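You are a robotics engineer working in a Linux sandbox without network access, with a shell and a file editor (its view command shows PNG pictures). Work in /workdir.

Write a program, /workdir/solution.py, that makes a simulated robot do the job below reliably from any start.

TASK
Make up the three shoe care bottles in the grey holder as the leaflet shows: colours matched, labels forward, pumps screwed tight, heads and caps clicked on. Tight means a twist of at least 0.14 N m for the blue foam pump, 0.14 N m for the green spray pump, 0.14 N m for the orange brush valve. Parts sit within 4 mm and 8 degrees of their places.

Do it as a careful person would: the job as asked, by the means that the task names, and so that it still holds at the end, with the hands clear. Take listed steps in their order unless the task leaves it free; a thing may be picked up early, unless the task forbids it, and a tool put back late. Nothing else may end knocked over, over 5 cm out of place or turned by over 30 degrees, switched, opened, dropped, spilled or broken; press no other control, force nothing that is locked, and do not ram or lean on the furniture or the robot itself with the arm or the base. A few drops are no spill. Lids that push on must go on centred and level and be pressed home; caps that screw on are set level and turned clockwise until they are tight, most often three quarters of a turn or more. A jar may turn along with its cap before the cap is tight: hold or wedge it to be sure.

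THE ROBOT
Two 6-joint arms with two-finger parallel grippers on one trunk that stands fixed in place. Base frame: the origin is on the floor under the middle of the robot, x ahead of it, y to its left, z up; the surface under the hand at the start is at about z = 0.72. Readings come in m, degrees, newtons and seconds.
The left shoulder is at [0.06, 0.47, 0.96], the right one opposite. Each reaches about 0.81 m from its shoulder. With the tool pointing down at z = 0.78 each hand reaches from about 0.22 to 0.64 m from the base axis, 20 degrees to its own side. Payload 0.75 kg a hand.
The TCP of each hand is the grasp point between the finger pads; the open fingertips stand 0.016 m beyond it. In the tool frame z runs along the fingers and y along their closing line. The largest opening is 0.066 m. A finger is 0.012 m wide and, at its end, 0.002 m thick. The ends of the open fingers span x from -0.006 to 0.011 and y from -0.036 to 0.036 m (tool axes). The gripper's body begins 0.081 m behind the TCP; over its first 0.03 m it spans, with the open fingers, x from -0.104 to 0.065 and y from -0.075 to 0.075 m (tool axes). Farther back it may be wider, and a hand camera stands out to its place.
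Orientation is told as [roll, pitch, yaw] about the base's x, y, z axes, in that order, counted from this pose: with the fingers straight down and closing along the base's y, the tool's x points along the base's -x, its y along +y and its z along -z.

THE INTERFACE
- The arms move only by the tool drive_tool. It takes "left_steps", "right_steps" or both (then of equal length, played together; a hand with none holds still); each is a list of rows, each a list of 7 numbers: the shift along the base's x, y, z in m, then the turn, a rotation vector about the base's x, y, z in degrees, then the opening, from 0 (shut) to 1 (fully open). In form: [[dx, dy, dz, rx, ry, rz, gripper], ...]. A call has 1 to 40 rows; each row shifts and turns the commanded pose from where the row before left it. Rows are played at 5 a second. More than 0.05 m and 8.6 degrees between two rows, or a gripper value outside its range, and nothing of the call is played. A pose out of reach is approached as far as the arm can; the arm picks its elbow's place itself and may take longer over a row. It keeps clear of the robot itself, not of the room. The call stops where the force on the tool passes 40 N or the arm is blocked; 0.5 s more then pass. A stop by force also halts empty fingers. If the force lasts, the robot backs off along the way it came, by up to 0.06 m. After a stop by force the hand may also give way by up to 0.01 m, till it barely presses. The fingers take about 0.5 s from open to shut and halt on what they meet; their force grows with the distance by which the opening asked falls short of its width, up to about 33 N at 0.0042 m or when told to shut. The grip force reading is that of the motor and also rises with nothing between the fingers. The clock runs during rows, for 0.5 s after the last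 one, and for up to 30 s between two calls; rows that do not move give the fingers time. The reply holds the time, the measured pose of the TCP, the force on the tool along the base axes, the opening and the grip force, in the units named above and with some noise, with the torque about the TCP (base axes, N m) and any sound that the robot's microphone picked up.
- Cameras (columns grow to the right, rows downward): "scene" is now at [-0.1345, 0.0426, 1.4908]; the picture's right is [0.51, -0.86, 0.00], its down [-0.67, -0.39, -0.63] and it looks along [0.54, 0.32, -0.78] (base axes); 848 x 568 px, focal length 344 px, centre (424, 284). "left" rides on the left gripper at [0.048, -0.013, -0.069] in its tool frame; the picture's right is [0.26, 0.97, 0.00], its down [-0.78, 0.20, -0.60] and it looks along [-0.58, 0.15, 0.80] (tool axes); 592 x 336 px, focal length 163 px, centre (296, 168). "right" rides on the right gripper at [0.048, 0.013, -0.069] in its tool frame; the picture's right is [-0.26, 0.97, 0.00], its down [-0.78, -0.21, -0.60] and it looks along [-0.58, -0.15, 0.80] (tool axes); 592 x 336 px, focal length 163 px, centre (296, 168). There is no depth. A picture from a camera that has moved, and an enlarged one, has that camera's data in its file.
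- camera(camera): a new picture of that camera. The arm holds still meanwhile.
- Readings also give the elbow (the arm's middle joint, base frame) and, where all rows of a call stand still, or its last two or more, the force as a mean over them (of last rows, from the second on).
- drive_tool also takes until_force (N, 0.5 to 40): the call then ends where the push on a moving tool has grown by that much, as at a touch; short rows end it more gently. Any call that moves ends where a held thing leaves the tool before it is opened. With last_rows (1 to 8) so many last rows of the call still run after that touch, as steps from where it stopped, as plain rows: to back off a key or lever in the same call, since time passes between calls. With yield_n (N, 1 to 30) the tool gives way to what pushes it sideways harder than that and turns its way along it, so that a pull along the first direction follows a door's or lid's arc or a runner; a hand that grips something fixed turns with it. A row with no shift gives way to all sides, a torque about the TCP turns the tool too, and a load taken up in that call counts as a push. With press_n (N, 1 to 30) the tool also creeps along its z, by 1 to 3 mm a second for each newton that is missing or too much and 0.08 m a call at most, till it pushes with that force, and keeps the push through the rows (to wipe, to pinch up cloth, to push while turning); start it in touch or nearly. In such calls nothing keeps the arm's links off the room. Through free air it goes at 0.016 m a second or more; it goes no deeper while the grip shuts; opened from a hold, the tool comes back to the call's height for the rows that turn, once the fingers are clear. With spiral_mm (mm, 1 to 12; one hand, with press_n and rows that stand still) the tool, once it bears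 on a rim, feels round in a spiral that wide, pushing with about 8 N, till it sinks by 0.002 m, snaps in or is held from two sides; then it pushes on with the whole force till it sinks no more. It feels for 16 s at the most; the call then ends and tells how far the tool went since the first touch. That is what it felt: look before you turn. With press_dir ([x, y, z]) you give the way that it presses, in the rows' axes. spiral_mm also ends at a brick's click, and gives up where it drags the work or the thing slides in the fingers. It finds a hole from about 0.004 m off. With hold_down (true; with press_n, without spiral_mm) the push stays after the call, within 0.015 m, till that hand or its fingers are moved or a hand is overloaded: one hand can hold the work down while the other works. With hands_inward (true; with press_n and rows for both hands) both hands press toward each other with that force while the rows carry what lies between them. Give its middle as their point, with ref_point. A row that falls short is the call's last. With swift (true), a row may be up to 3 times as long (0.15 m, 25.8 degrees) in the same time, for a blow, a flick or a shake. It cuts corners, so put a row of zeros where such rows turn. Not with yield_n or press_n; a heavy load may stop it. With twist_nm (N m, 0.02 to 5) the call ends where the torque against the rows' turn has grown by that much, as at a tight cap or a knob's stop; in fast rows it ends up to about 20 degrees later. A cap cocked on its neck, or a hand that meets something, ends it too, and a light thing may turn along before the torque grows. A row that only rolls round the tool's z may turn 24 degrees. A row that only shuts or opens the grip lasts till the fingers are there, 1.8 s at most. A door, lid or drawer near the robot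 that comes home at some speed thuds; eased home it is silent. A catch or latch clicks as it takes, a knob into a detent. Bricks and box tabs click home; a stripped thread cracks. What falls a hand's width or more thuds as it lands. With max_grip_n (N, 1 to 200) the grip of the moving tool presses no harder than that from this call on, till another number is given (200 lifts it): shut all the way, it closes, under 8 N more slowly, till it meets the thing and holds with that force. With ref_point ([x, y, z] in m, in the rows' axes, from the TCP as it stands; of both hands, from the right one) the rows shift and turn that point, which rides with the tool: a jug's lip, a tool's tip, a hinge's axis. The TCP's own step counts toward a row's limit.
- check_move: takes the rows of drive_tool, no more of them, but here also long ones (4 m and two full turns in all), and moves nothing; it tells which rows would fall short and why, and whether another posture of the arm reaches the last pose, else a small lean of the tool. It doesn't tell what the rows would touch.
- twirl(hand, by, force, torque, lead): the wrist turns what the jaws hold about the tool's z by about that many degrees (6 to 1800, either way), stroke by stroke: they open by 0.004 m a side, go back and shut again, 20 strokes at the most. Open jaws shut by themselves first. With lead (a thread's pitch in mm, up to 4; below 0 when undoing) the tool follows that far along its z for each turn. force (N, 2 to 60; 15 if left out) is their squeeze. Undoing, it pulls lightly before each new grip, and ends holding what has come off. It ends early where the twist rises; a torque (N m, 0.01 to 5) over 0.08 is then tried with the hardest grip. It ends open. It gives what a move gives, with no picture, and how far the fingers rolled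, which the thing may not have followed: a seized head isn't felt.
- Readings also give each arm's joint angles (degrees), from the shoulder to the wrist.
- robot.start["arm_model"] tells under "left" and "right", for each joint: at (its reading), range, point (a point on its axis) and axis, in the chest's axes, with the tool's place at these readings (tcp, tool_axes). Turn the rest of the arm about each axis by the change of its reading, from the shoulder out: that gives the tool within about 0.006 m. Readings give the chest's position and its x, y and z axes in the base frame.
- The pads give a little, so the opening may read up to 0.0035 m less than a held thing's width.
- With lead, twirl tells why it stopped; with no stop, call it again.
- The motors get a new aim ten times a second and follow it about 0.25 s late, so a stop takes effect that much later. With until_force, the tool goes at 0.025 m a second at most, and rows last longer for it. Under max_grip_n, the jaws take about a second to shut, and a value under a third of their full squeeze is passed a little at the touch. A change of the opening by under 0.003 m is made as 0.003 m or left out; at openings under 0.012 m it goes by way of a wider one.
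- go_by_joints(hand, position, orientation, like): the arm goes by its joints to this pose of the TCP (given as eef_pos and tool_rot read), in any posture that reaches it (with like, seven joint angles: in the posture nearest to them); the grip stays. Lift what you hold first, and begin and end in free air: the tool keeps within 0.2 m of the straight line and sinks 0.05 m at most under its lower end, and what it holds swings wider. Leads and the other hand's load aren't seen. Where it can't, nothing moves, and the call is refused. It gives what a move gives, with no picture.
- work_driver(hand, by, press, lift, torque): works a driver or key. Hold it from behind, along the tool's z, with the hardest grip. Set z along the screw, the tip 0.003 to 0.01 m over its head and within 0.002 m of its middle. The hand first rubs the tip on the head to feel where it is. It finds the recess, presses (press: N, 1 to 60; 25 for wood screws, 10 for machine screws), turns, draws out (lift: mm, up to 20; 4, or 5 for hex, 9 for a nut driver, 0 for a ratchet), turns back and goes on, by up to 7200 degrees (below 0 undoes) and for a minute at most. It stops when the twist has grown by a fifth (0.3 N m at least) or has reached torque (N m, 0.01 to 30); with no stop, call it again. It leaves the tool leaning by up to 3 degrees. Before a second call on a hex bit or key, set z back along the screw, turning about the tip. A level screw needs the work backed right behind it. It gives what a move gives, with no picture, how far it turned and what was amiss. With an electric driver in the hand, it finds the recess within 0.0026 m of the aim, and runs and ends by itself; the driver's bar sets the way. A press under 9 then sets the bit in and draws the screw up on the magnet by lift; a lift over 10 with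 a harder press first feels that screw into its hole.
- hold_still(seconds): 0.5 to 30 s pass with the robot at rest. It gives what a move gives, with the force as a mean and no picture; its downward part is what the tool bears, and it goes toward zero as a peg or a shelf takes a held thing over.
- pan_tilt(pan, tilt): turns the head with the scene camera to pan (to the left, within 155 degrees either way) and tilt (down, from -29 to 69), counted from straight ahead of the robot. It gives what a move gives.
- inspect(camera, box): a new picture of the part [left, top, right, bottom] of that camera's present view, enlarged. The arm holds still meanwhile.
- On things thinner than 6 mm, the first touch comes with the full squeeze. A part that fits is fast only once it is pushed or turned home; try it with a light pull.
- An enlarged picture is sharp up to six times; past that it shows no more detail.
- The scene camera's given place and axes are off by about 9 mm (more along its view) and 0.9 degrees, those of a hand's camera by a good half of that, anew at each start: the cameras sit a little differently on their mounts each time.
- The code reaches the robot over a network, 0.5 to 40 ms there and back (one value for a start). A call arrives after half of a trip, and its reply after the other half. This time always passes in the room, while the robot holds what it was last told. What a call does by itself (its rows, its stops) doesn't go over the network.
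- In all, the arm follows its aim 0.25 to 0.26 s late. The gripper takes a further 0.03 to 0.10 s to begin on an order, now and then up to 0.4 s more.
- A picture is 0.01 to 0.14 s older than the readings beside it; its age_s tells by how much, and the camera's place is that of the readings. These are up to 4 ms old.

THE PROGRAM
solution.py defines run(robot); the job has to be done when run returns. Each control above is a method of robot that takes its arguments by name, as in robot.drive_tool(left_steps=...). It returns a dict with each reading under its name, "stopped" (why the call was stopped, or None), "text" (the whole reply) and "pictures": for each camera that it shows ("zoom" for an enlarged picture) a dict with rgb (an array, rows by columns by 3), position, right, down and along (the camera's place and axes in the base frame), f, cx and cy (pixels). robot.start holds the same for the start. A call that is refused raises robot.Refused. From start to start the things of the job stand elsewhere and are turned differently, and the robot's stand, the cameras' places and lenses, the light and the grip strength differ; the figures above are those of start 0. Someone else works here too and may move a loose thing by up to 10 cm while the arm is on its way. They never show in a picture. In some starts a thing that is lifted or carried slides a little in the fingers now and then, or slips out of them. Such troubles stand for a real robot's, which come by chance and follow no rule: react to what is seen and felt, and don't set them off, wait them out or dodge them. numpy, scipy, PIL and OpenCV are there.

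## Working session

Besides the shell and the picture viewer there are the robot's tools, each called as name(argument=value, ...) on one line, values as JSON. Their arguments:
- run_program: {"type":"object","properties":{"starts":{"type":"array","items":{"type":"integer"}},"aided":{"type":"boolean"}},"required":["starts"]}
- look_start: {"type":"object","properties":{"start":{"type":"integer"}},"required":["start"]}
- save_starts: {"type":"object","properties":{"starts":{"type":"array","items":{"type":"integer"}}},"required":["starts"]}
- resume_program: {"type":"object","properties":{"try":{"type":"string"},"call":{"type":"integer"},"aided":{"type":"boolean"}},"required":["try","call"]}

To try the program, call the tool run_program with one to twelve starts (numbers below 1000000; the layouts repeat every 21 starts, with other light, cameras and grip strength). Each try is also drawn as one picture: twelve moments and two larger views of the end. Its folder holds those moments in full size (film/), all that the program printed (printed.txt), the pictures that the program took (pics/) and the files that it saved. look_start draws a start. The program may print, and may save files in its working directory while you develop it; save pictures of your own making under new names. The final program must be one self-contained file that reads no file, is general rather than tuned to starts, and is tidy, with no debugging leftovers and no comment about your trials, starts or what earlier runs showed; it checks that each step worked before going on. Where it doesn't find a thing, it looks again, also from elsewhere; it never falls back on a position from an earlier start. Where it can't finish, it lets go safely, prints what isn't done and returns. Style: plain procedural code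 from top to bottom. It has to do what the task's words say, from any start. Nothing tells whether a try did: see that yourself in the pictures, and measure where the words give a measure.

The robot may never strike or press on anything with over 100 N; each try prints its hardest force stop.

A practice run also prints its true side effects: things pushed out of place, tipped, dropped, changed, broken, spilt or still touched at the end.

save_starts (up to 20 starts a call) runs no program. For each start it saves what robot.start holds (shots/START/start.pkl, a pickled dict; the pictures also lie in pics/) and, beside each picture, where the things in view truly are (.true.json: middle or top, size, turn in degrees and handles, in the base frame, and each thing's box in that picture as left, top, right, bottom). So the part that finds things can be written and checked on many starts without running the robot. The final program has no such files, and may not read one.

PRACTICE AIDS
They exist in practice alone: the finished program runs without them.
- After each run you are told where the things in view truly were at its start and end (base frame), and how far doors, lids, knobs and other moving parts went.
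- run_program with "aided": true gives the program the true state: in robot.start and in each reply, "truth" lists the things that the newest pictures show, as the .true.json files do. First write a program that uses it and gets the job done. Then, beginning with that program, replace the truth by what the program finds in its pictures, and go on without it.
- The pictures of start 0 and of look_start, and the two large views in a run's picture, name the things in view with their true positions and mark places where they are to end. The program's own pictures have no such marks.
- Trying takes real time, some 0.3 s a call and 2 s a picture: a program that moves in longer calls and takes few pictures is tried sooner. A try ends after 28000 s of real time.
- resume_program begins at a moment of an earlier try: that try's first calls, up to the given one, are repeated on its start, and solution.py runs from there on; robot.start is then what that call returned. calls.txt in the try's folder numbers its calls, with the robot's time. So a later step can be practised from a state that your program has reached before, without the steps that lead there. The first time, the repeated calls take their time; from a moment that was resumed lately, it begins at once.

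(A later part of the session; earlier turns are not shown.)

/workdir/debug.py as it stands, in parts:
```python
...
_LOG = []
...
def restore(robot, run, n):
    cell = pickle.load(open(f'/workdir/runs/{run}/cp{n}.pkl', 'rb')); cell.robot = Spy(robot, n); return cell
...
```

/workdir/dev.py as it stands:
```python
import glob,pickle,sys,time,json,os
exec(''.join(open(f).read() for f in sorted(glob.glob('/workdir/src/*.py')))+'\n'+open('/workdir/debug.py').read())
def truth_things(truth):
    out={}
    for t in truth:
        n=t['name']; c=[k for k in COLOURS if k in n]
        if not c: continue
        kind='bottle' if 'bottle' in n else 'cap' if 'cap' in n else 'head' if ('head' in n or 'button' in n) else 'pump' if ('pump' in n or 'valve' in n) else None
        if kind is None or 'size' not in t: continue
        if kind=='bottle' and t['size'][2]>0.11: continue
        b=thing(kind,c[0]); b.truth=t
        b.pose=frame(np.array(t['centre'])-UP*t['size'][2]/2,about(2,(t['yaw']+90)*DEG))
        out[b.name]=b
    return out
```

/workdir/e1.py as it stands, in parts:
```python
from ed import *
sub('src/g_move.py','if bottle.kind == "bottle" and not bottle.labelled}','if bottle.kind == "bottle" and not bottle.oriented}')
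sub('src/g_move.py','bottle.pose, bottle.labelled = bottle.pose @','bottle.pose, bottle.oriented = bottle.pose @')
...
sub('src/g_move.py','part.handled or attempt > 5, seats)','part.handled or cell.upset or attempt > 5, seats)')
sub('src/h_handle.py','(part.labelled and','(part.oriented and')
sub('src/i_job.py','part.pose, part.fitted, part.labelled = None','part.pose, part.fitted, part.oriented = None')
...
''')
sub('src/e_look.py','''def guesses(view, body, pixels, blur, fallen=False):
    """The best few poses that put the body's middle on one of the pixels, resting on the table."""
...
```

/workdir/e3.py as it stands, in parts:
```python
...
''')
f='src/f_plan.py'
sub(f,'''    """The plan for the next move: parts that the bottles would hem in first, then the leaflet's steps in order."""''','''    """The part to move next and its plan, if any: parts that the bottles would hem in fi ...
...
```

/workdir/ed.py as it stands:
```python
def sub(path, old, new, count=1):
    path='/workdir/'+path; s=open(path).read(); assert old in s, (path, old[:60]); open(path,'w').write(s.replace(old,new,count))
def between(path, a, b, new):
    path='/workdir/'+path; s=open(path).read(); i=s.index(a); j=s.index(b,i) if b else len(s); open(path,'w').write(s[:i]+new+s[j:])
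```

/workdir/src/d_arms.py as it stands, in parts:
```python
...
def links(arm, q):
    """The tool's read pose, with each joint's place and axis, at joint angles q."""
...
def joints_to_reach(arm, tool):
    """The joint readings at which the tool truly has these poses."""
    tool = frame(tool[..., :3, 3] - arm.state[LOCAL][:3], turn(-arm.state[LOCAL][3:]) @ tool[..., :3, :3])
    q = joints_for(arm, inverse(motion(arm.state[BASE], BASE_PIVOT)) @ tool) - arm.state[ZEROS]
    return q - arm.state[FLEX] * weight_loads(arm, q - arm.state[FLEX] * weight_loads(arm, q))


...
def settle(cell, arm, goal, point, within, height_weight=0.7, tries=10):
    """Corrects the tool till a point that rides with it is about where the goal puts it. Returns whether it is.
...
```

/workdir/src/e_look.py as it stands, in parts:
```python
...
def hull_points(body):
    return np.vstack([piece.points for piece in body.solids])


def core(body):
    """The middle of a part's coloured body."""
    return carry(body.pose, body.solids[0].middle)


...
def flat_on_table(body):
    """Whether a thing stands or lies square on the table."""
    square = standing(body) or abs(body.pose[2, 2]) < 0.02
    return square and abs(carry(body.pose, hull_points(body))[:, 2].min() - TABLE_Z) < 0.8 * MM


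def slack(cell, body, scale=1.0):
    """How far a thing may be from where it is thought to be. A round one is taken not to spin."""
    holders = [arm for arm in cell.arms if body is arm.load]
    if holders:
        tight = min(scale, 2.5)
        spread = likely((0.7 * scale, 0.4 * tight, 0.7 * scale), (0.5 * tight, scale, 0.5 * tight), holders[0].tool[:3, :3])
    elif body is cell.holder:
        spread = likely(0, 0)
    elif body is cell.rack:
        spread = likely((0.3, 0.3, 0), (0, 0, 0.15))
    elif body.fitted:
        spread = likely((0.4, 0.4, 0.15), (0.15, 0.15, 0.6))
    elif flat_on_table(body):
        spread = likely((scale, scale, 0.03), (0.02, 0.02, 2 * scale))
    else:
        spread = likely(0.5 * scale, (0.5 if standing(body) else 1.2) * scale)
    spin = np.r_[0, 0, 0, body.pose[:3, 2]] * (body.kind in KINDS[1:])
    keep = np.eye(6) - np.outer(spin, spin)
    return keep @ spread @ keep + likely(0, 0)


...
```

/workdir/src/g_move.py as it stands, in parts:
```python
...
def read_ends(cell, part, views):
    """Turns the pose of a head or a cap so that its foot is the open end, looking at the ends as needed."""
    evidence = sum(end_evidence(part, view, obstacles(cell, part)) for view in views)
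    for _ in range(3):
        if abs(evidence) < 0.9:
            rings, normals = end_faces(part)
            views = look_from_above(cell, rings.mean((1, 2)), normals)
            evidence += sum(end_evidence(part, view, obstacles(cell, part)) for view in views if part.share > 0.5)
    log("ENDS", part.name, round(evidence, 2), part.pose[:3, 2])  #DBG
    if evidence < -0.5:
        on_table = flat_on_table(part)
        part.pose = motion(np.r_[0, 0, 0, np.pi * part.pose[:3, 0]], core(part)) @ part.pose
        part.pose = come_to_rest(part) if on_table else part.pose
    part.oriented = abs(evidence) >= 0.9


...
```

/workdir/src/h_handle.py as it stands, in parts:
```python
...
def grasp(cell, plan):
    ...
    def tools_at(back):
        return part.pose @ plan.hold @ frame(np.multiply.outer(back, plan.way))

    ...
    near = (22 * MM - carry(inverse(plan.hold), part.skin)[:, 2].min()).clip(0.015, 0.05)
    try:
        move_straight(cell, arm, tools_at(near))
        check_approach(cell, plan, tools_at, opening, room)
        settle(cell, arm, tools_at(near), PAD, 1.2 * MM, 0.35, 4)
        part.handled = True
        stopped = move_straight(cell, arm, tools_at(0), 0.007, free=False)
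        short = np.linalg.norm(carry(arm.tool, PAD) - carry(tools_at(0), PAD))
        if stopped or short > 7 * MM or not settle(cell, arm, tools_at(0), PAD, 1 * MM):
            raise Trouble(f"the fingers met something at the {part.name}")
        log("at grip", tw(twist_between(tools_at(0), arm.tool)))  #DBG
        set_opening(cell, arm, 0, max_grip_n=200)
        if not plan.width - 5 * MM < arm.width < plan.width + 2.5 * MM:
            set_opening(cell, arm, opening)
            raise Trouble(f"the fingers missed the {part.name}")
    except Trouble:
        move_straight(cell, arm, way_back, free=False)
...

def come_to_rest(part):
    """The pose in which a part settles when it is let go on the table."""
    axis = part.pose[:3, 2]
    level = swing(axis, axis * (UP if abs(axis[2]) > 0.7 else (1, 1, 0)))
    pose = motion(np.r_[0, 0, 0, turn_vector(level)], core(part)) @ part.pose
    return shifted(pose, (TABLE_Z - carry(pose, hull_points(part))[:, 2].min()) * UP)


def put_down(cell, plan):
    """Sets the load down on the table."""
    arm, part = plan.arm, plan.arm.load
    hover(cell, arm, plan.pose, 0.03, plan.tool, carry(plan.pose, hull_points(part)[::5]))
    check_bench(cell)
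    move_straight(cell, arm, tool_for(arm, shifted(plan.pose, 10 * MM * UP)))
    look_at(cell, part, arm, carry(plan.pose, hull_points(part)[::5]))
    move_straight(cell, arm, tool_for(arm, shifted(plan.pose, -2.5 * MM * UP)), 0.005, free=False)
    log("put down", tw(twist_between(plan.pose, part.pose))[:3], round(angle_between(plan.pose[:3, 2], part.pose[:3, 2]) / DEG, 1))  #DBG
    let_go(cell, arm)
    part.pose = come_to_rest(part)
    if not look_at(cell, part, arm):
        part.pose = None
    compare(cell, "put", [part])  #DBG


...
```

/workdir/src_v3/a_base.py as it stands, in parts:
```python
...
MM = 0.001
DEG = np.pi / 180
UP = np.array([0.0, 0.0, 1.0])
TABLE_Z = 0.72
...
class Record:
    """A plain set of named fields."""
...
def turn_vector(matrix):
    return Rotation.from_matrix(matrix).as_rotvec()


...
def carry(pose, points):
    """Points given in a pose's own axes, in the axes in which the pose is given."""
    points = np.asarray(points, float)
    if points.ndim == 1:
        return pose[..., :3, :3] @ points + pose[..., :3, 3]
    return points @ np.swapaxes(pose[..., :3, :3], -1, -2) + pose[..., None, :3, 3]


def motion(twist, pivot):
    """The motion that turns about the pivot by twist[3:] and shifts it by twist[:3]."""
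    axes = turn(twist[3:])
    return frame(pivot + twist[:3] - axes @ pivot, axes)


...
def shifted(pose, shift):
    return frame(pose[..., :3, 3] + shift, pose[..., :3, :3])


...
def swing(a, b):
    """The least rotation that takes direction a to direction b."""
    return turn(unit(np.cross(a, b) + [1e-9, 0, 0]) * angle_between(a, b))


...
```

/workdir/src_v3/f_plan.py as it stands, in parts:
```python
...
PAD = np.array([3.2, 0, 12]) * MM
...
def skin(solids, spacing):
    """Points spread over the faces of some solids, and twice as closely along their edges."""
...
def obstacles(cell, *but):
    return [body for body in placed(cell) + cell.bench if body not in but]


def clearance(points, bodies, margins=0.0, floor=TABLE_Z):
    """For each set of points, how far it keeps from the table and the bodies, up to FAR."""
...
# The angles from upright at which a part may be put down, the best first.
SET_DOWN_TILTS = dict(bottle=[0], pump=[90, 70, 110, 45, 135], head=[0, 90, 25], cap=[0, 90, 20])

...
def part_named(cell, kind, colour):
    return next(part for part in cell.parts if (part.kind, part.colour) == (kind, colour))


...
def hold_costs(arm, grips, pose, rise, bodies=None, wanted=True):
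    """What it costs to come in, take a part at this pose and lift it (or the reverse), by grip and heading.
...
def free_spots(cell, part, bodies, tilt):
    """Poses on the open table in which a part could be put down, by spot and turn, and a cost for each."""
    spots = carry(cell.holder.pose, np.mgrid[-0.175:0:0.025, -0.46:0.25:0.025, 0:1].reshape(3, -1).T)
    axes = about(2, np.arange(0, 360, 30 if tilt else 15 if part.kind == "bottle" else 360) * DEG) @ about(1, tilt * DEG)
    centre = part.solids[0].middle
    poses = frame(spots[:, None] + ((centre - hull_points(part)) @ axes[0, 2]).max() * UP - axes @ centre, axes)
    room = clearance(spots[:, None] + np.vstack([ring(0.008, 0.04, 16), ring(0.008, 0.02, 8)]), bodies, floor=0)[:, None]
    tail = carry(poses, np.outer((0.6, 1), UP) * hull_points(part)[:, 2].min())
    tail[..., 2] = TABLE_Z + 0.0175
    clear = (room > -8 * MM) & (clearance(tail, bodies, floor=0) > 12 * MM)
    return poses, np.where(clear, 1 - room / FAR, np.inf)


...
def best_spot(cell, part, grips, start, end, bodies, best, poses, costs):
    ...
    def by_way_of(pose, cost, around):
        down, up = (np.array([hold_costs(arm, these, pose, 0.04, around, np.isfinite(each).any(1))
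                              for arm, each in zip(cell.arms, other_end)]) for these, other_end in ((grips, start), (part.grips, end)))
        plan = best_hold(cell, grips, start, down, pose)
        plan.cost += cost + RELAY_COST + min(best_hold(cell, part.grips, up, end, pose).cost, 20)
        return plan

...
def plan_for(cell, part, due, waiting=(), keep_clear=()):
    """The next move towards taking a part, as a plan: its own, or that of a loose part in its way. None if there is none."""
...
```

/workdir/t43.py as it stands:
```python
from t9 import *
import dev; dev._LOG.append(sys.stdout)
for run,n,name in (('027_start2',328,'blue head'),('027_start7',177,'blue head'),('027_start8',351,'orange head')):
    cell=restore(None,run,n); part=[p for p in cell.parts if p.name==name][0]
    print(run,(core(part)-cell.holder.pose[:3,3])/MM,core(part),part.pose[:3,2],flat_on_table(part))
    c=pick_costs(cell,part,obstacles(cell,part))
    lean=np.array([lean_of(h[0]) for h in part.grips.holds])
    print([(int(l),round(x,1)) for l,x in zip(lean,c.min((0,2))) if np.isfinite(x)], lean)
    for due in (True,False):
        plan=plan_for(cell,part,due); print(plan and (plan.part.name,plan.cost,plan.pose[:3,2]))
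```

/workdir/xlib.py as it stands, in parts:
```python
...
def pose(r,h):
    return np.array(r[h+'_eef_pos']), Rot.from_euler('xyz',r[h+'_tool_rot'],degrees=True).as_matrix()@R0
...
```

```bash
cd /workdir && export OMP_NUM_THREADS=1 && sed -i 's/restore(None,/restore(Record(start=start,Refused=0),/' t43.py && python3 t43.py; cat > t44.py <<'E'
from t9 import *
import dev; dev._LOG.append(sys.stdout)
cell=restore(Record(start=start,Refused=0),'027_start0',59); part=part_named(cell,'cap','blue')
print(cell.holder.pose[:3,3],core(part))
plan=plan_for(cell,part,False); T=part.pose@plan.hold; print(T, plan.arm.name, joints_to_reach(plan.arm,T)/DEG)
arm=plan.arm; P=carry(T,arm.skin.points+.043*arm.skin.slide); k=P[:,2].argsort()[:8]; print((P[k]/MM).round(), (arm.skin.points[k]/MM).round())
for b in obstacles(cell,part):
    c=clearance(P[:,None],[b],floor=0)
    if c.min()<.019: print(b.name,c.min(),arm.skin.points[c.argmin()]/MM)
print(links(arm,joints_to_reach(arm,T)).places)
E
python3 t44.py; ls runs/027_start0/pics | head -70 | tail -40
```

```text
027_start2 [-155.4 -80.99 8.95] [0.32 0.05 0.73] [0 -0 -1] True
[(140, np.float64(2.4))] [140 130 120 110 100  90  80  70  60  50  40  30  20  10   0  10  20  30  40  50  60  70  80  90 100 110 120 130 140]
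PINCH blue head 7.0 None
None
PINCH blue head 7.0 None
None
027_start7 [-63.93 -182.5 8.95] [0.39 -0.11 0.73] [0 -0 -1] True
[] [140 130 120 110 100  90  80  70  60  50  40  30  20  10   0  10  20  30  40  50  60  70  80  90 100 110 120 130 140]
PINCH blue head 6.8 None
None
PINCH blue head 6.8 None
None
027_start8 [-85.07 -309.33 6.25] [0.37 -0.18 0.73] [-0 -0 -1] False
[] [140 130 120 110 100  90  80  70  60  50  40  30  20  10   0  10  20  30  40  50  60  70  80  90 100 110 120 130 140]
PINCH orange head 6.9 None
None
PINCH orange head 6.9 None
None
[0.47 0.3 0.72] [0.42 -0.07 0.74]
[[-0.07 0.77 0.64 0.41]
 [0.83 0.4 -0.39 -0.06]
 [-0.56 0.5 -0.66 0.75]
 [0 0 0 1]] left [-66.77 59.42 68.62 74.58 24.95 -51.2]
[[407 -72 720]
 [405 -71 720]
 [408 -71 721]
 [408 -71 721]
 [404 -71 721]
 [401 -70 722]
 [406 -70 722]
 [399 -69 722]] [[8 -2 16]
 [8 -2 15]
 [8 0 16]
 [8 0 16]
 [9 -3 13]
 [9 -4 10]
 [9 -0 14]
 [10 -5 9]]
[[0.06 0.47 0.96]
 [0.06 0.47 0.96]
 [0.17 0.2 1.06]
 [0.27 -0.01 0.88]
 [0.27 -0.01 0.88]
 [0.27 -0.01 0.88]]
027_zoom.json
027_zoom.png
030_zoom.json
030_zoom.png
031_zoom.json
031_zoom.png
032_zoom.json
032_zoom.png
033_zoom.json
033_zoom.png
034_zoom.json
034_zoom.png
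035_zoom.json
035_zoom.png
036_scene.json
036_scene.png
039_right.json
039_right.png
040_zoom.json
040_zoom.png
042_right.json
042_right.png
048_right.json
048_right.png
049_scene.json
049_scene.png
058_zoom.json
058_zoom.png
059_zoom.json
059_zoom.png
060_zoom.json
060_zoom.png
061_zoom.json
061_zoom.png
062_zoom.json
062_zoom.png
063_zoom.json
063_zoom.png
066_left.json
066_left.png
```

View /workdir/runs/027_start0/fit015.jpg

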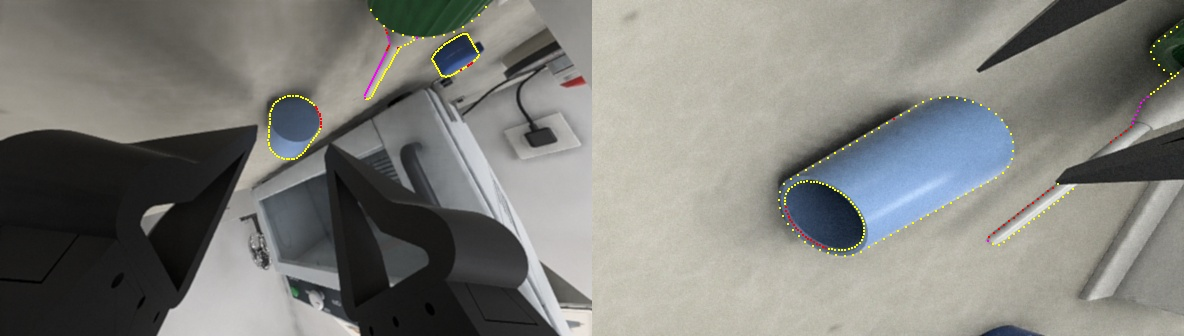

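```bash
cd /workdir && export OMP_NUM_THREADS=1 && cat > e_.py <<'E'
from ed import *
sub('src/f_plan.py','head=[0, 90, 25], cap=[0, 90, 20])','head=[0, 90, 25, 115, 180], cap=[0, 90, 20, 115, 180])')
sub('src/f_plan.py','''np.arange(0, 360, 30 if tilt else 15 if part.kind == "bottle" else 360)''','''np.arange(0, 360, 30 if tilt % 180 else 15 if part.kind == "bottle" else 360)''')
between('src/h_handle.py','def come_to_rest(','def put_down(','')
sub('src/e_look.py','def slack(','''def at_rest(part, pose):
    """The pose in which a part settles when it is let go on the table in this one."""
    axis = pose[:3, 2]
    level = swing(axis, axis * (UP if abs(axis[2]) > 0.7 and part.kind != "pump" else (1, 1, 0)))
    pose = motion(np.r_[0, 0, 0, turn_vector(level)], carry(pose, part.solids[0].middle)) @ pose
    return shifted(pose, (TABLE_Z - carry(pose, hull_points(part))[:, 2].min()) * UP)


def slack(''')
sub('src/h_handle.py','come_to_rest(part)','at_rest(part, part.pose)')
sub('src/g_move.py','''        on_table = flat_on_table(part)
        part.pose = motion(np.r_[0, 0, 0, np.pi * part.pose[:3, 0]], core(part)) @ part.pose
        part.pose = come_to_rest(part) if on_table else part.pose
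''','''        turned = motion(np.r_[0, 0, 0, np.pi * part.pose[:3, 0]], core(part)) @ part.pose
        part.pose = at_rest(part, turned) if flat_on_table(part) else turned
''')
sub('src/f_plan.py','''        down, up = (np.array([hold_costs(arm, these, pose, 0.04, around, np.isfinite(each).any(1))
                              for arm, each in zip(cell.arms, other_end)]) for these, other_end in ((grips, start), (part.grips, end)))
''','''        stages = (grips, pose, start), (part.grips, at_rest(part, pose), end)
        down, up = (np.array([hold_costs(arm, these, there, 0.04, around, np.isfinite(each).any(1))
                              for arm, each in zip(cell.arms, other_end)]) for these, there, other_end in stages)
''')
sub('src/h_handle.py','not settle(cell, arm, tools_at(0), PAD, 1 * MM):','not settle(cell, arm, tools_at(0), PAD, min(1 + 0.4 * part.troubles, 2) * MM):')
E
python3 e_.py && sed -i 's/come_to_rest(\(p\|part\))/at_rest(\1,\1.pose)/g' t42.py && python3 t43.py;  (python3 t42.py 40 80 > v/a.txt &  python3 t42.py 80 120 > v/b.txt; wait); cat v/a.txt v/b.txt | awk '{ if (NF>9 || $3=="FAIL") print }'; cat v/a.txt v/b.txt | grep -c OK
```

```text
027_start2 [-155.4 -80.99 8.95] [0.32 0.05 0.73] [0 -0 -1] True
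[(140, np.float64(2.4))] [140 130 120 110 100  90  80  70  60  50  40  30  20  10   0  10  20  30  40  50  60  70  80  90 100 110 120 130 140]
('green bottle', np.float64(3.7146853942780202), array([0, 0, 1]))
('green bottle', np.float64(3.7146853942780202), array([0, 0, 1]))
027_start7 [-63.93 -182.5 8.95] [0.39 -0.11 0.73] [0 -0 -1] True
[] [140 130 120 110 100  90  80  70  60  50  40  30  20  10   0  10  20  30  40  50  60  70  80  90 100 110 120 130 140]
('orange bottle', np.float64(5.876298013344578), array([0, 0, 1]))
('orange bottle', np.float64(5.876298013344578), array([0, 0, 1]))
027_start8 [-85.07 -309.33 6.25] [0.37 -0.18 0.73] [-0 -0 -1] False
[] [140 130 120 110 100  90  80  70  60  50  40  30  20  10   0  10  20  30  40  50  60  70  80  90 100 110 120 130 140]
PINCH orange head 6.9 None
('orange head', np.float64(10.475541561707175), array([0, 0.91, -0.42]))
PINCH orange head 6.9 None
('orange head', np.float64(10.666497491114674), array([0, 0.91, -0.42]))
40 11 OK oH[36 -320][0.1 -1 0] oH~P:r31>t90(5.7) oH:r60>t0(1.3) 9s
42 1 OK oH[-90 165][0 0 -1] oH~:l50>t90(6.7) oH:r70>t0(1.4) 7s
43 10 OK gC[-189 -338][0 0 -1] gC~:r50>t90(6.0) gC:r80>t0(1.3) 8s
46 10 OK oH[-181 -186][0 0 -1] oH~:r40>t90(8.4) oH:r70>t0(1.3) 6s
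47 1 OK oC[-174 230][0 0 -1] oC~:l50>t90(5.9) oC:r70>t0(1.2) 6s
50 15 OK oH[43 -208][0 0 -1] oH~P:r65>t115(10.4) oH:r70>t0(1.3) 19s
51 7 OK oC[-144 122][0 0 -1] oC~:l50>t90(5.6) oC:l50>t0(0.7) 7s
54 6 OK bH[-70 -302][0 0 -1] bH~:r50>t90(7.6) bH:r70>t0(1.7) 7s
55 19 OK oC[-142 -54][0 0 -1] oC~:l50>t90(5.8) oC:r70>t0(0.8) 6s
56 7 OK oH[-42 -134][1 0.1 0] oH~:r20>t90(9.8) oH:r50>t0(1.3) 9s
58 10 OK bH[-148 157][0 0 -1] bH~:l50>t90(7.5) bH:l80>t0(1.5) 5s
59 15 OK gC[7 -280][0 0 -1] gC~P:r65>t115(9.0) gC:r70>t0(0.9) 11s
62 8 OK gH[-128 66][0 0 -1] gH~:l50>t90(6.9) gH:l70>t0(1.2) 6s
63 9 OK gC[48 -232][0 0 -1] gC~P:r57>t115(8.4) gC:r70>t0(0.8) 11s
66 18 OK oH[-68 -267][0 0 -1] oH~:r50>t90(6.6) oH:r70>t0(1.3) 7s
67 15 OK gC[-168 -42][0 0 -1] gC~:l50>t90(5.4) gC:l60>t0(0.7) 5s
70 12 OK gH[-199 121][0 0 -1] gH~:l50>t90(7.2) gH:r70>t0(1.5) 8s
71 19 OK bC[-68 107][0 0 -1] bC~:l50>t90(5.5) bC:l60>t0(0.8) 5s
74 3 OK oH[-70 56][0 0 -1] oH~:l50>t90(8.0) oH:r50>t0(1.6) 5s
75 13 OK bC[-29 210][0 0 -1] bC~:l50>t90(5.6) bC:l70>t0(0.9) 6s
77 1 OK oC[-154 -162][-0.8 -0.7 0] oC~:r20>t90(6.3) oC:r50>t0(0.6) 7s
78 14 OK gH[-58 -122][0 0 -1] gH~:r50>t90(7.5) gH:r50>t0(1.5) 5s
79 2 OK oC[-182 204][0 0 -1] oC~:l50>t90(5.4) oC:l60>t0(0.7) 5s
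82 14 OK oH[-124 221][0 0 -1] oH~:l50>t90(6.7) oH:l80>t0(1.6) 10s
83 14 OK bC[-189 27][0 0 -1] bC~:l50>t90(5.5) bC:l60>t0(0.7) 9s
86 19 OK gH[-107 -129][0 0 -1] gH~:r50>t90(7.2) gH:r80>t0(1.4) 8s
87 12 OK gC[-80 -93][0 0 -1] gC~:r50>t90(5.9) gC:r80>t0(1.2) 10s
88 10 OK bH[-33 -285][0.2 -1 0] bH~:r0>t90(6.9) bH:l70>t0(1.4) 10s
89 17 OK gC[-5 -354][0.6 -0.8 0] gC~:r10>t90(7.7) gC:l80>t0(1.2) 8s
90 13 OK gH[-200 -271][0 0 -1] gH~:r50>t90(7.2) gH:r80>t0(1.4) 9s
91 14 OK bC[28 142][0 0 -1] bC~:l50>t90(7.4) bC:l60>t0(0.8) 7s
94 0 OK bH[-189 -152][0 0 -1] bH~:l50>t90(9.4) bH:l80>t0(1.5) 10s
95 8 OK gC[-105 -104][0 0 -1] gC~:l50>t90(6.4) gC:l50>t0(1.1) 11s
96 16 OK oH[-60 -62][0.4 -0.9 0] oC~:l10>t0(3.0) oH~:l20>t90(7.2) oH:l70>t0(1.3) 16s
98 6 OK oH[-127 -298][0 0 -1] oH~:r50>t90(6.4) oH:r80>t0(1.3) 7s
99 19 OK gC[-59 -43][0 0 -1] gC~:r50>t90(5.8) gC:r80>t0(1.1) 8s
102 8 OK bH[-54 144][0 0 -1] bH~:l50>t90(6.9) bH:l70>t0(1.2) 7s
103 11 OK bC[15 165][0 0 -1] bC~:l40>t90(7.5) bC:l60>t0(0.7) 6s
106 10 OK oH[-190 -276][0 0 -1] oH~:r50>t90(6.3) oH:r70>t0(1.3) 6s
107 2 OK gC[-81 -48][0 0 -1] gC~:l50>t90(8.7) gC:l60>t0(0.8) 7s
109 11 OK gC[6 -159][0.9 -0.4 0] gC~P:r33>t115(8.1) gC:r70>t0(0.9) 13s
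110 11 OK oH[-72 78][0 0 -1] oH~:l50>t90(6.5) oH:l70>t0(1.5) 6s
111 9 OK bC[-173 129][0 0 -1] bC~:l50>t90(5.6) bC:l60>t0(0.7) 5s
112 3 OK bH[8 -343][0.9 -0.4 0] bH~:r40>t90(10.3) bH:r60>t0(1.4) 5s
114 3 OK oH[-164 -90][0 0 -1] oH~:r50>t90(6.7) oH:r70>t0(1.3) 5s
115 12 OK oC[5 -350][0 0 -1] oC~:r50>t90(5.7) oC:r50>t0(0.7) 5s
118 7 OK oH[34 -183][0 0 -1] oH~P:r3>t180(28.5) oH~:r52>t90(7.8) oH:r70>t0(1.3) 15s
119 8 OK oC[-164 104][0 0 -1] oC~:l50>t90(5.4) oC:l60>t0(0.7) 5s
80
```

```bash
cd /workdir && export OMP_NUM_THREADS=1; (timeout 560 python3 mock.py - 3 slip nudge > v/a.txt 2>&1 &  timeout 560 python3 mock.py - 7 slip > v/b.txt 2>&1; wait); tail -8 v/a.txt v/b.txt; grep -E "PLAN|TROUBLE|ENDS|END" v/m3/log.txt v/m7/log.txt | cut -c1-150
```

```text
v/m3/log.txt:PLAN blue bottle left cost 0.4 final  w 42.0 lean 20 20 t 44.9000000000001
v/m3/log.txt:PLAN orange pump right cost 12.2 relay  w 4.4 lean 9 10 t 101.80000000000071
v/m7/log.txt:PLAN blue pump left cost 4.1 relay pinch w 26.0 lean 6 10 t 41.00000000000005tail: option used in invalid context -- 8
```

```bash
cd /workdir && tail -n 8 v/a.txt; tail -n 8 v/b.txt; tail -n 5 v/m3/log.txt | cut -c1-200
```

```text
  File "<string>", line 2377, in call
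  File "/workdir/mock.py", line 75, in drive_tool
    if p and s.slip(a,p): stopped='left the tool'; a.cmd=links(a,dead_band(a,a.q)[0]).tool; break
             ~~~~~~^^^^^
  File "/workdir/mock.py", line 99, in slip
    old=p.pose; p.pose=frame(old[:3,3]+s.r.normal(size=3)*.04,about(2,s.r.uniform(0,7))@about(1,np.pi/2*(s.r.integers(3) if p.kind in('head','cap') else 1 if p.kind=='pump' else 0))); p.pose=come_to_rest(p)
                                                                                                                                                                                               ^^^^^^^^^^^^
NameError: name 'come_to_rest' is not defined
  File "<string>", line 2016, in let_go
  File "<string>", line 757, in set_opening
  File "<string>", line 654, in play
  File "<string>", line 2377, in call
  File "/workdir/mock.py", line 79, in drive_tool
    else: p.pose=come_to_rest(p)
                 ^^^^^^^^^^^^
NameError: name 'come_to_rest' is not defined
      err [0.01 0.34 -0.7 -0.02 0.33 0.15] way [-1 -1 -1 -1 1 1] [1 0.7 0.1]
FIT 22 l[0 0 -0.1 -0 0 -0] r[0.2 -0 -0 0 0.1 -0] s[0.1 -0 0 -0 0 0] Ho:477/540 R:85/277 bB:11/11 gP:229/234 oP:226/239 gC:151/151 oC:45/45 oP[0.3 0.3 -0.9 0 0.1 0]
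in hand [-0.6 0.3 0 -0.1 -0.3 -0] 0.9456066945606695 239.0
  #89  136.6 l 36 [270.2 510.8 1022.7] w66.0 g 0 F [0 0 0] T [0 0 0]  
      err [0.22 0.08 -0.04 0 -0.04 0.22] way [1 -1 1 1 1 1] [0.3 0.9 -0.1]
```

```bash
cd /workdir && export OMP_NUM_THREADS=1 && sed -i 's/come_to_rest(p)/at_rest(p,p.pose)/g' mock.py; grep -n come_to_rest *.py src/*.py | grep -v solution | cut -c1-80; (timeout 570 python3 mock.py - 3 slip nudge > v/a.txt 2>&1 &  timeout 570 python3 mock.py - 7 slip > v/b.txt 2>&1; wait); tail -n 8 v/a.txt; tail -n 8 v/b.txt; grep -E "PLAN|TROUBLE|ENDS|END" v/m3/log.txt v/m7/log.txt | cut -c1-150
```

```text
e_.py:4:between('src/h_handle.py','def come_to_rest(','def put_down(','')
e_.py:14:sub('src/h_handle.py','come_to_rest(part)','at_rest(part, part.pose)')
e_.py:17:        part.pose = come_to_rest(part) if on_table else part.pose
exp20.py:36:                        log('WRONG WAY', part.name); part.pose = com
Setback: the fingers missed the green head.
Setback: the fingers missed the green head.
Setback: the fingers missed the green head.
Setback: the fingers missed the green head.
Setback: the fingers missed the green head.
Setback: the fingers missed the green head.
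Not done: green head, blue cap, green cap, orange cap.
lay 3 cpu 411 robot 1835 hits {'green cap': -1.5, 'orange pump': -2.9, 'green pump': -2.5} on ['bB', 'gB', 'oB', 'bP', 'gP', 'oP', 'bH', 'gH', 'oH']
Setback: the fingers missed the blue head.
Setback: the fingers missed the green head.
Setback: the fingers missed the blue head.
Setback: the fingers missed the green head.
Setback: the fingers missed the blue head.
Setback: the fingers missed the green head.
Not done: blue head, green head, blue cap, green cap, orange cap.
lay 7 cpu 381 robot 1743 hits {'blue pump': -3.6, 'green pump': -1.6} on ['bB', 'gB', 'oB', 'bP', 'gP', 'oP', 'bH', 'gH', 'oH']
v/m3/log.txt:PLAN blue bottle left cost 0.4 final  w 42.0 lean 20 20 t 44.9000000000001
v/m3/log.txt:PLAN orange pump right cost 12.2 relay  w 4.4 lean 9 10 t 101.80000000000071
v/m3/log.txt:TROUBLE left the tool
v/m3/log.txt:PLAN green bottle left cost 4.1 relay  w 42.0 lean 0 0 t 189.79999999999782
v/m3/log.txt:TROUBLE the green bottle slipped out of the fingers
v/m3/log.txt:PLAN orange bottle right cost 2.8 final  w 42.0 lean 50 50 t 232.79999999999566
v/m3/log.txt:TROUBLE the orange bottle is not where it was
v/m3/log.txt:PLAN green bottle left cost 2.2 final  w 42.0 lean 50 50 t 260.2999999999942
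v/m3/log.txt:PLAN orange bottle left cost 3.7 relay  w 42.0 lean 11 10 t 326.8999999999916
v/m3/log.txt:PLAN orange bottle right cost 0.3 final  w 42.0 lean 20 20 t 391.2999999999891
v/m3/log.txt:PLAN blue pump right cost 3.9 relay  w 35.2 lean 10 10 t 450.49999999998687
v/m3/log.txt:PLAN blue pump right cost 1.1 final  w 35.2 lean 40 50 t 507.99999999998465
v/m3/log.txt:PLAN green pump right cost 1.4 final  w 35.2 lean 25 70 t 698.60000000002
v/m3/log.txt:PLAN orange pump right cost 6.7 relay  w 12.8 lean 20 20 t 889.5000000000563
v/m3/log.txt:PLAN orange pump right cost 0.9 final  w 35.2 lean 40 50 t 943.500000000067
v/m3/log.txt:TROUBLE the orange pump slipped out of the fingers
v/m3/log.txt:PLAN orange pump right cost 1.6 final  w 35.2 lean 33 60 t 1009.4000000000799
v/m3/log.txt:PLAN blue head left cost 1.1 final  w 20.6 lean 20 20 t 1187.700000000111
v/m3/log.txt:TROUBLE there is less room round the blue head than it seemed
v/m3/log.txt:ENDS blue head 1.0 [0 0 1]
v/m3/log.txt:PLAN green head right cost 1.2 final  w 20.6 lean 30 30 t 1202.7000000001133
v/m3/log.txt:TROUBLE the green head would not go home
v/m3/log.txt:ENDS green head 1.0 [-0 -0 1]
v/m3/log.txt:PLAN orange head right cost 1.4 final  w 20.6 lean 20 20 t 1293.5000000001278
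v/m3/log.txt:PLAN blue head left cost 1.5 final  w 20.6 lean 20 20 t 1347.6000000001357
v/m3/log.txt:PLAN green head right cost 1.3 final  w 20.6 lean 30 30 t 1408.8000000001443
v/m3/log.txt:TROUBLE the green head does not sit right
v/m3/log.txt:ENDS green head 0.0 [-0.05 0.12 0.99]
v/m3/log.txt:PLAN green head left cost 6.0 relay pinch w 20.6 lean 77 18 t 1481.1000000001552
v/m3/log.txt:TROUBLE the fingers missed the green head
v/m3/log.txt:ENDS green head 0.0 [-0.05 0.12 0.99]
v/m3/log.txt:PLAN green head right cost 4.4 relay pinch w 20.6 lean 54 49 t 1537.4000000001647
v/m3/log.txt:TROUBLE the fingers missed the green head
v/m3/log.txt:ENDS green head 0.0 [-0.05 0.12 0.99]
v/m3/log.txt:PLAN green head left cost 4.2 relay pinch w 20.6 lean 51 46 t 1588.1000000001732
v/m3/log.txt:TROUBLE the fingers missed the green head
v/m3/log.txt:ENDS green head 0.0 [-0.05 0.12 0.99]
v/m3/log.txt:PLAN green head left cost 6.2 relay pinch w 20.6 lean 70 26 t 1641.5000000001821
v/m3/log.txt:TROUBLE the fingers missed the green head
v/m3/log.txt:ENDS green head 0.0 [-0.05 0.12 0.99]
v/m3/log.txt:PLAN green head right cost 5.6 relay pinch w 20.6 lean 78 16 t 1696.200000000191
v/m3/log.txt:TROUBLE the fingers missed the green head
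v/m3/log.txt:ENDS green head 0.0 [-0.05 0.12 0.99]
v/m3/log.txt:PLAN green head right cost 3.8 relay pinch w 20.6 lean 20 11 t 1748.7000000001997
v/m3/log.txt:TROUBLE the fingers missed the green head
v/m3/log.txt:ENDS green head 0.0 [-0.05 0.12 0.99]
v/m3/log.txt:PLAN green head right cost 3.9 relay pinch w 20.6 lean 25 19 t 1796.9000000002075
v/m3/log.txt:TROUBLE the fingers missed the green head
v/m3/log.txt:END ['green head', 'blue cap', 'green cap', 'orange cap'] 1834.7000000002145
v/m7/log.txt:PLAN blue pump left cost 4.1 relay pinch w 26.0 lean 6 10 t 41.00000000000005
v/m7/log.txt:PLAN blue bottle left cost 0.0 final  w 42.0 lean 0 0 t 104.00000000000077
v/m7/log.txt:PLAN green bottle left cost 0.2 final  w 42.0 lean 10 10 t 162.99999999999932
v/m7/log.txt:PLAN orange bottle left cost 0.6 final  w 42.0 lean 20 20 t 224.59999999999636
v/m7/log.txt:PLAN blue pump left cost 1.2 final  w 35.2 lean 10 80 t 278.9999999999938
v/m7/log.txt:PLAN green pump right cost 1.1 final  w 35.2 lean 40 50 t 454.79999999998654
v/m7/log.txt:TROUBLE the green pump slipped out of the fingers
v/m7/log.txt:PLAN orange pump left cost 9.0 relay  w 12.8 lean 48 25 t 491.79999999998506
v/m7/log.txt:PLAN orange pump left cost 1.0 final  w 35.2 lean 30 60 t 554.699999999993
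v/m7/log.txt:PLAN green pump left cost 3.3 final  w 35.2 lean 25 70 t 733.0000000000271
v/m7/log.txt:PLAN blue head left cost 1.4 final  w 20.6 lean 30 30 t 899.7000000000595
v/m7/log.txt:TROUBLE the blue head does not sit right
v/m7/log.txt:ENDS blue head 0.0 [0.12 -0.09 0.99]
v/m7/log.txt:PLAN green head left cost 1.0 final  w 20.6 lean 10 10 t 969.800000000073
v/m7/log.txt:TROUBLE the green head does not sit right
v/m7/log.txt:ENDS blue head 0.0 [0.12 -0.26 0.96]
v/m7/log.txt:ENDS green head 1.0 [0.09 -0.04 1]
v/m7/log.txt:PLAN orange head right cost 3.6 relay pinch w 20.6 lean 15 10 t 1034.3000000000843
v/m7/log.txt:ENDS blue head 0.0 [0.12 -0.26 0.96]
v/m7/log.txt:PLAN orange head right cost 1.0 final  w 20.6 lean 20 20 t 1118.000000000098
v/m7/log.txt:TROUBLE the orange head is not where it was
v/m7/log.txt:ENDS blue head 0.0 [0.12 -0.26 0.96]
v/m7/log.txt:ENDS orange head 2.0 [0 -0 1]
v/m7/log.txt:PLAN blue head left cost 3.0 relay pinch w 20.6 lean 8 2 t 1155.4000000001042
v/m7/log.txt:TROUBLE the fingers missed the blue head
v/m7/log.txt:ENDS blue head 0.0 [0.12 -0.26 0.96]
v/m7/log.txt:PLAN green head left cost 3.2 relay pinch w 20.6 lean 12 0 t 1197.4000000001108
v/m7/log.txt:TROUBLE there is less room round the green head than it seemed
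v/m7/log.txt:ENDS blue head 0.0 [0.12 -0.26 0.96]
v/m7/log.txt:ENDS green head 0.0 [0.06 0.02 1]
v/m7/log.txt:PLAN orange head right cost 1.1 final  w 20.6 lean 20 20 t 1238.000000000117
v/m7/log.txt:ENDS blue head 0.0 [0.12 -0.26 0.96]
v/m7/log.txt:ENDS green head 0.0 [0.06 0.02 1]
v/m7/log.txt:PLAN blue head left cost 3.0 relay pinch w 20.6 lean 8 7 t 1318.9000000001295
v/m7/log.txt:TROUBLE the fingers missed the blue head
v/m7/log.txt:ENDS blue head 0.0 [0.12 -0.26 0.96]
v/m7/log.txt:ENDS green head 0.0 [0.06 0.02 1]
v/m7/log.txt:PLAN green head left cost 3.5 relay pinch w 20.6 lean 45 44 t 1378.800000000139
v/m7/log.txt:TROUBLE the fingers missed the green head
v/m7/log.txt:ENDS blue head 0.0 [0.12 -0.26 0.96]
v/m7/log.txt:ENDS green head 0.0 [0.06 0.02 1]
v/m7/log.txt:PLAN blue head left cost 3.0 relay pinch w 20.6 lean 7 17 t 1433.9000000001477
v/m7/log.txt:TROUBLE the fingers missed the blue head
v/m7/log.txt:ENDS blue head 0.0 [0.12 -0.26 0.96]
v/m7/log.txt:ENDS green head 0.0 [0.06 0.02 1]
v/m7/log.txt:PLAN green head left cost 3.3 relay pinch w 20.6 lean 29 29 t 1488.4000000001563
v/m7/log.txt:TROUBLE the fingers missed the green head
v/m7/log.txt:ENDS blue head 0.0 [0.12 -0.26 0.96]
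v/m7/log.txt:ENDS green head 0.0 [0.06 0.02 1]
v/m7/log.txt:PLAN blue head left cost 3.1 relay pinch w 20.6 lean 26 26 t 1537.7000000001638
v/m7/log.txt:TROUBLE the fingers missed the blue head
v/m7/log.txt:ENDS blue head 0.0 [0.12 -0.26 0.96]
v/m7/log.txt:ENDS green head 0.0 [0.06 0.02 1]
v/m7/log.txt:PLAN green head left cost 3.9 relay pinch w 20.6 lean 54 49 t 1594.800000000173
v/m7/log.txt:TROUBLE the fingers missed the green head
v/m7/log.txt:ENDS blue head 0.0 [0.13 -0.26 0.96]
v/m7/log.txt:ENDS green head 0.0 [0.06 0.02 1]
v/m7/log.txt:PLAN blue head left cost 3.3 relay pinch w 20.6 lean 31 46 t 1646.600000000181
v/m7/log.txt:TROUBLE the fingers missed the blue head
v/m7/log.txt:ENDS blue head 0.0 [0.13 -0.26 0.96]
v/m7/log.txt:ENDS green head 0.0 [0.06 0.02 1]
v/m7/log.txt:PLAN green head right cost 4.2 relay pinch w 20.6 lean 35 34 t 1697.000000000189
v/m7/log.txt:TROUBLE the fingers missed the green head
v/m7/log.txt:END ['blue head', 'green head', 'blue cap', 'green cap', 'orange cap'] 1742.9000000001972
```

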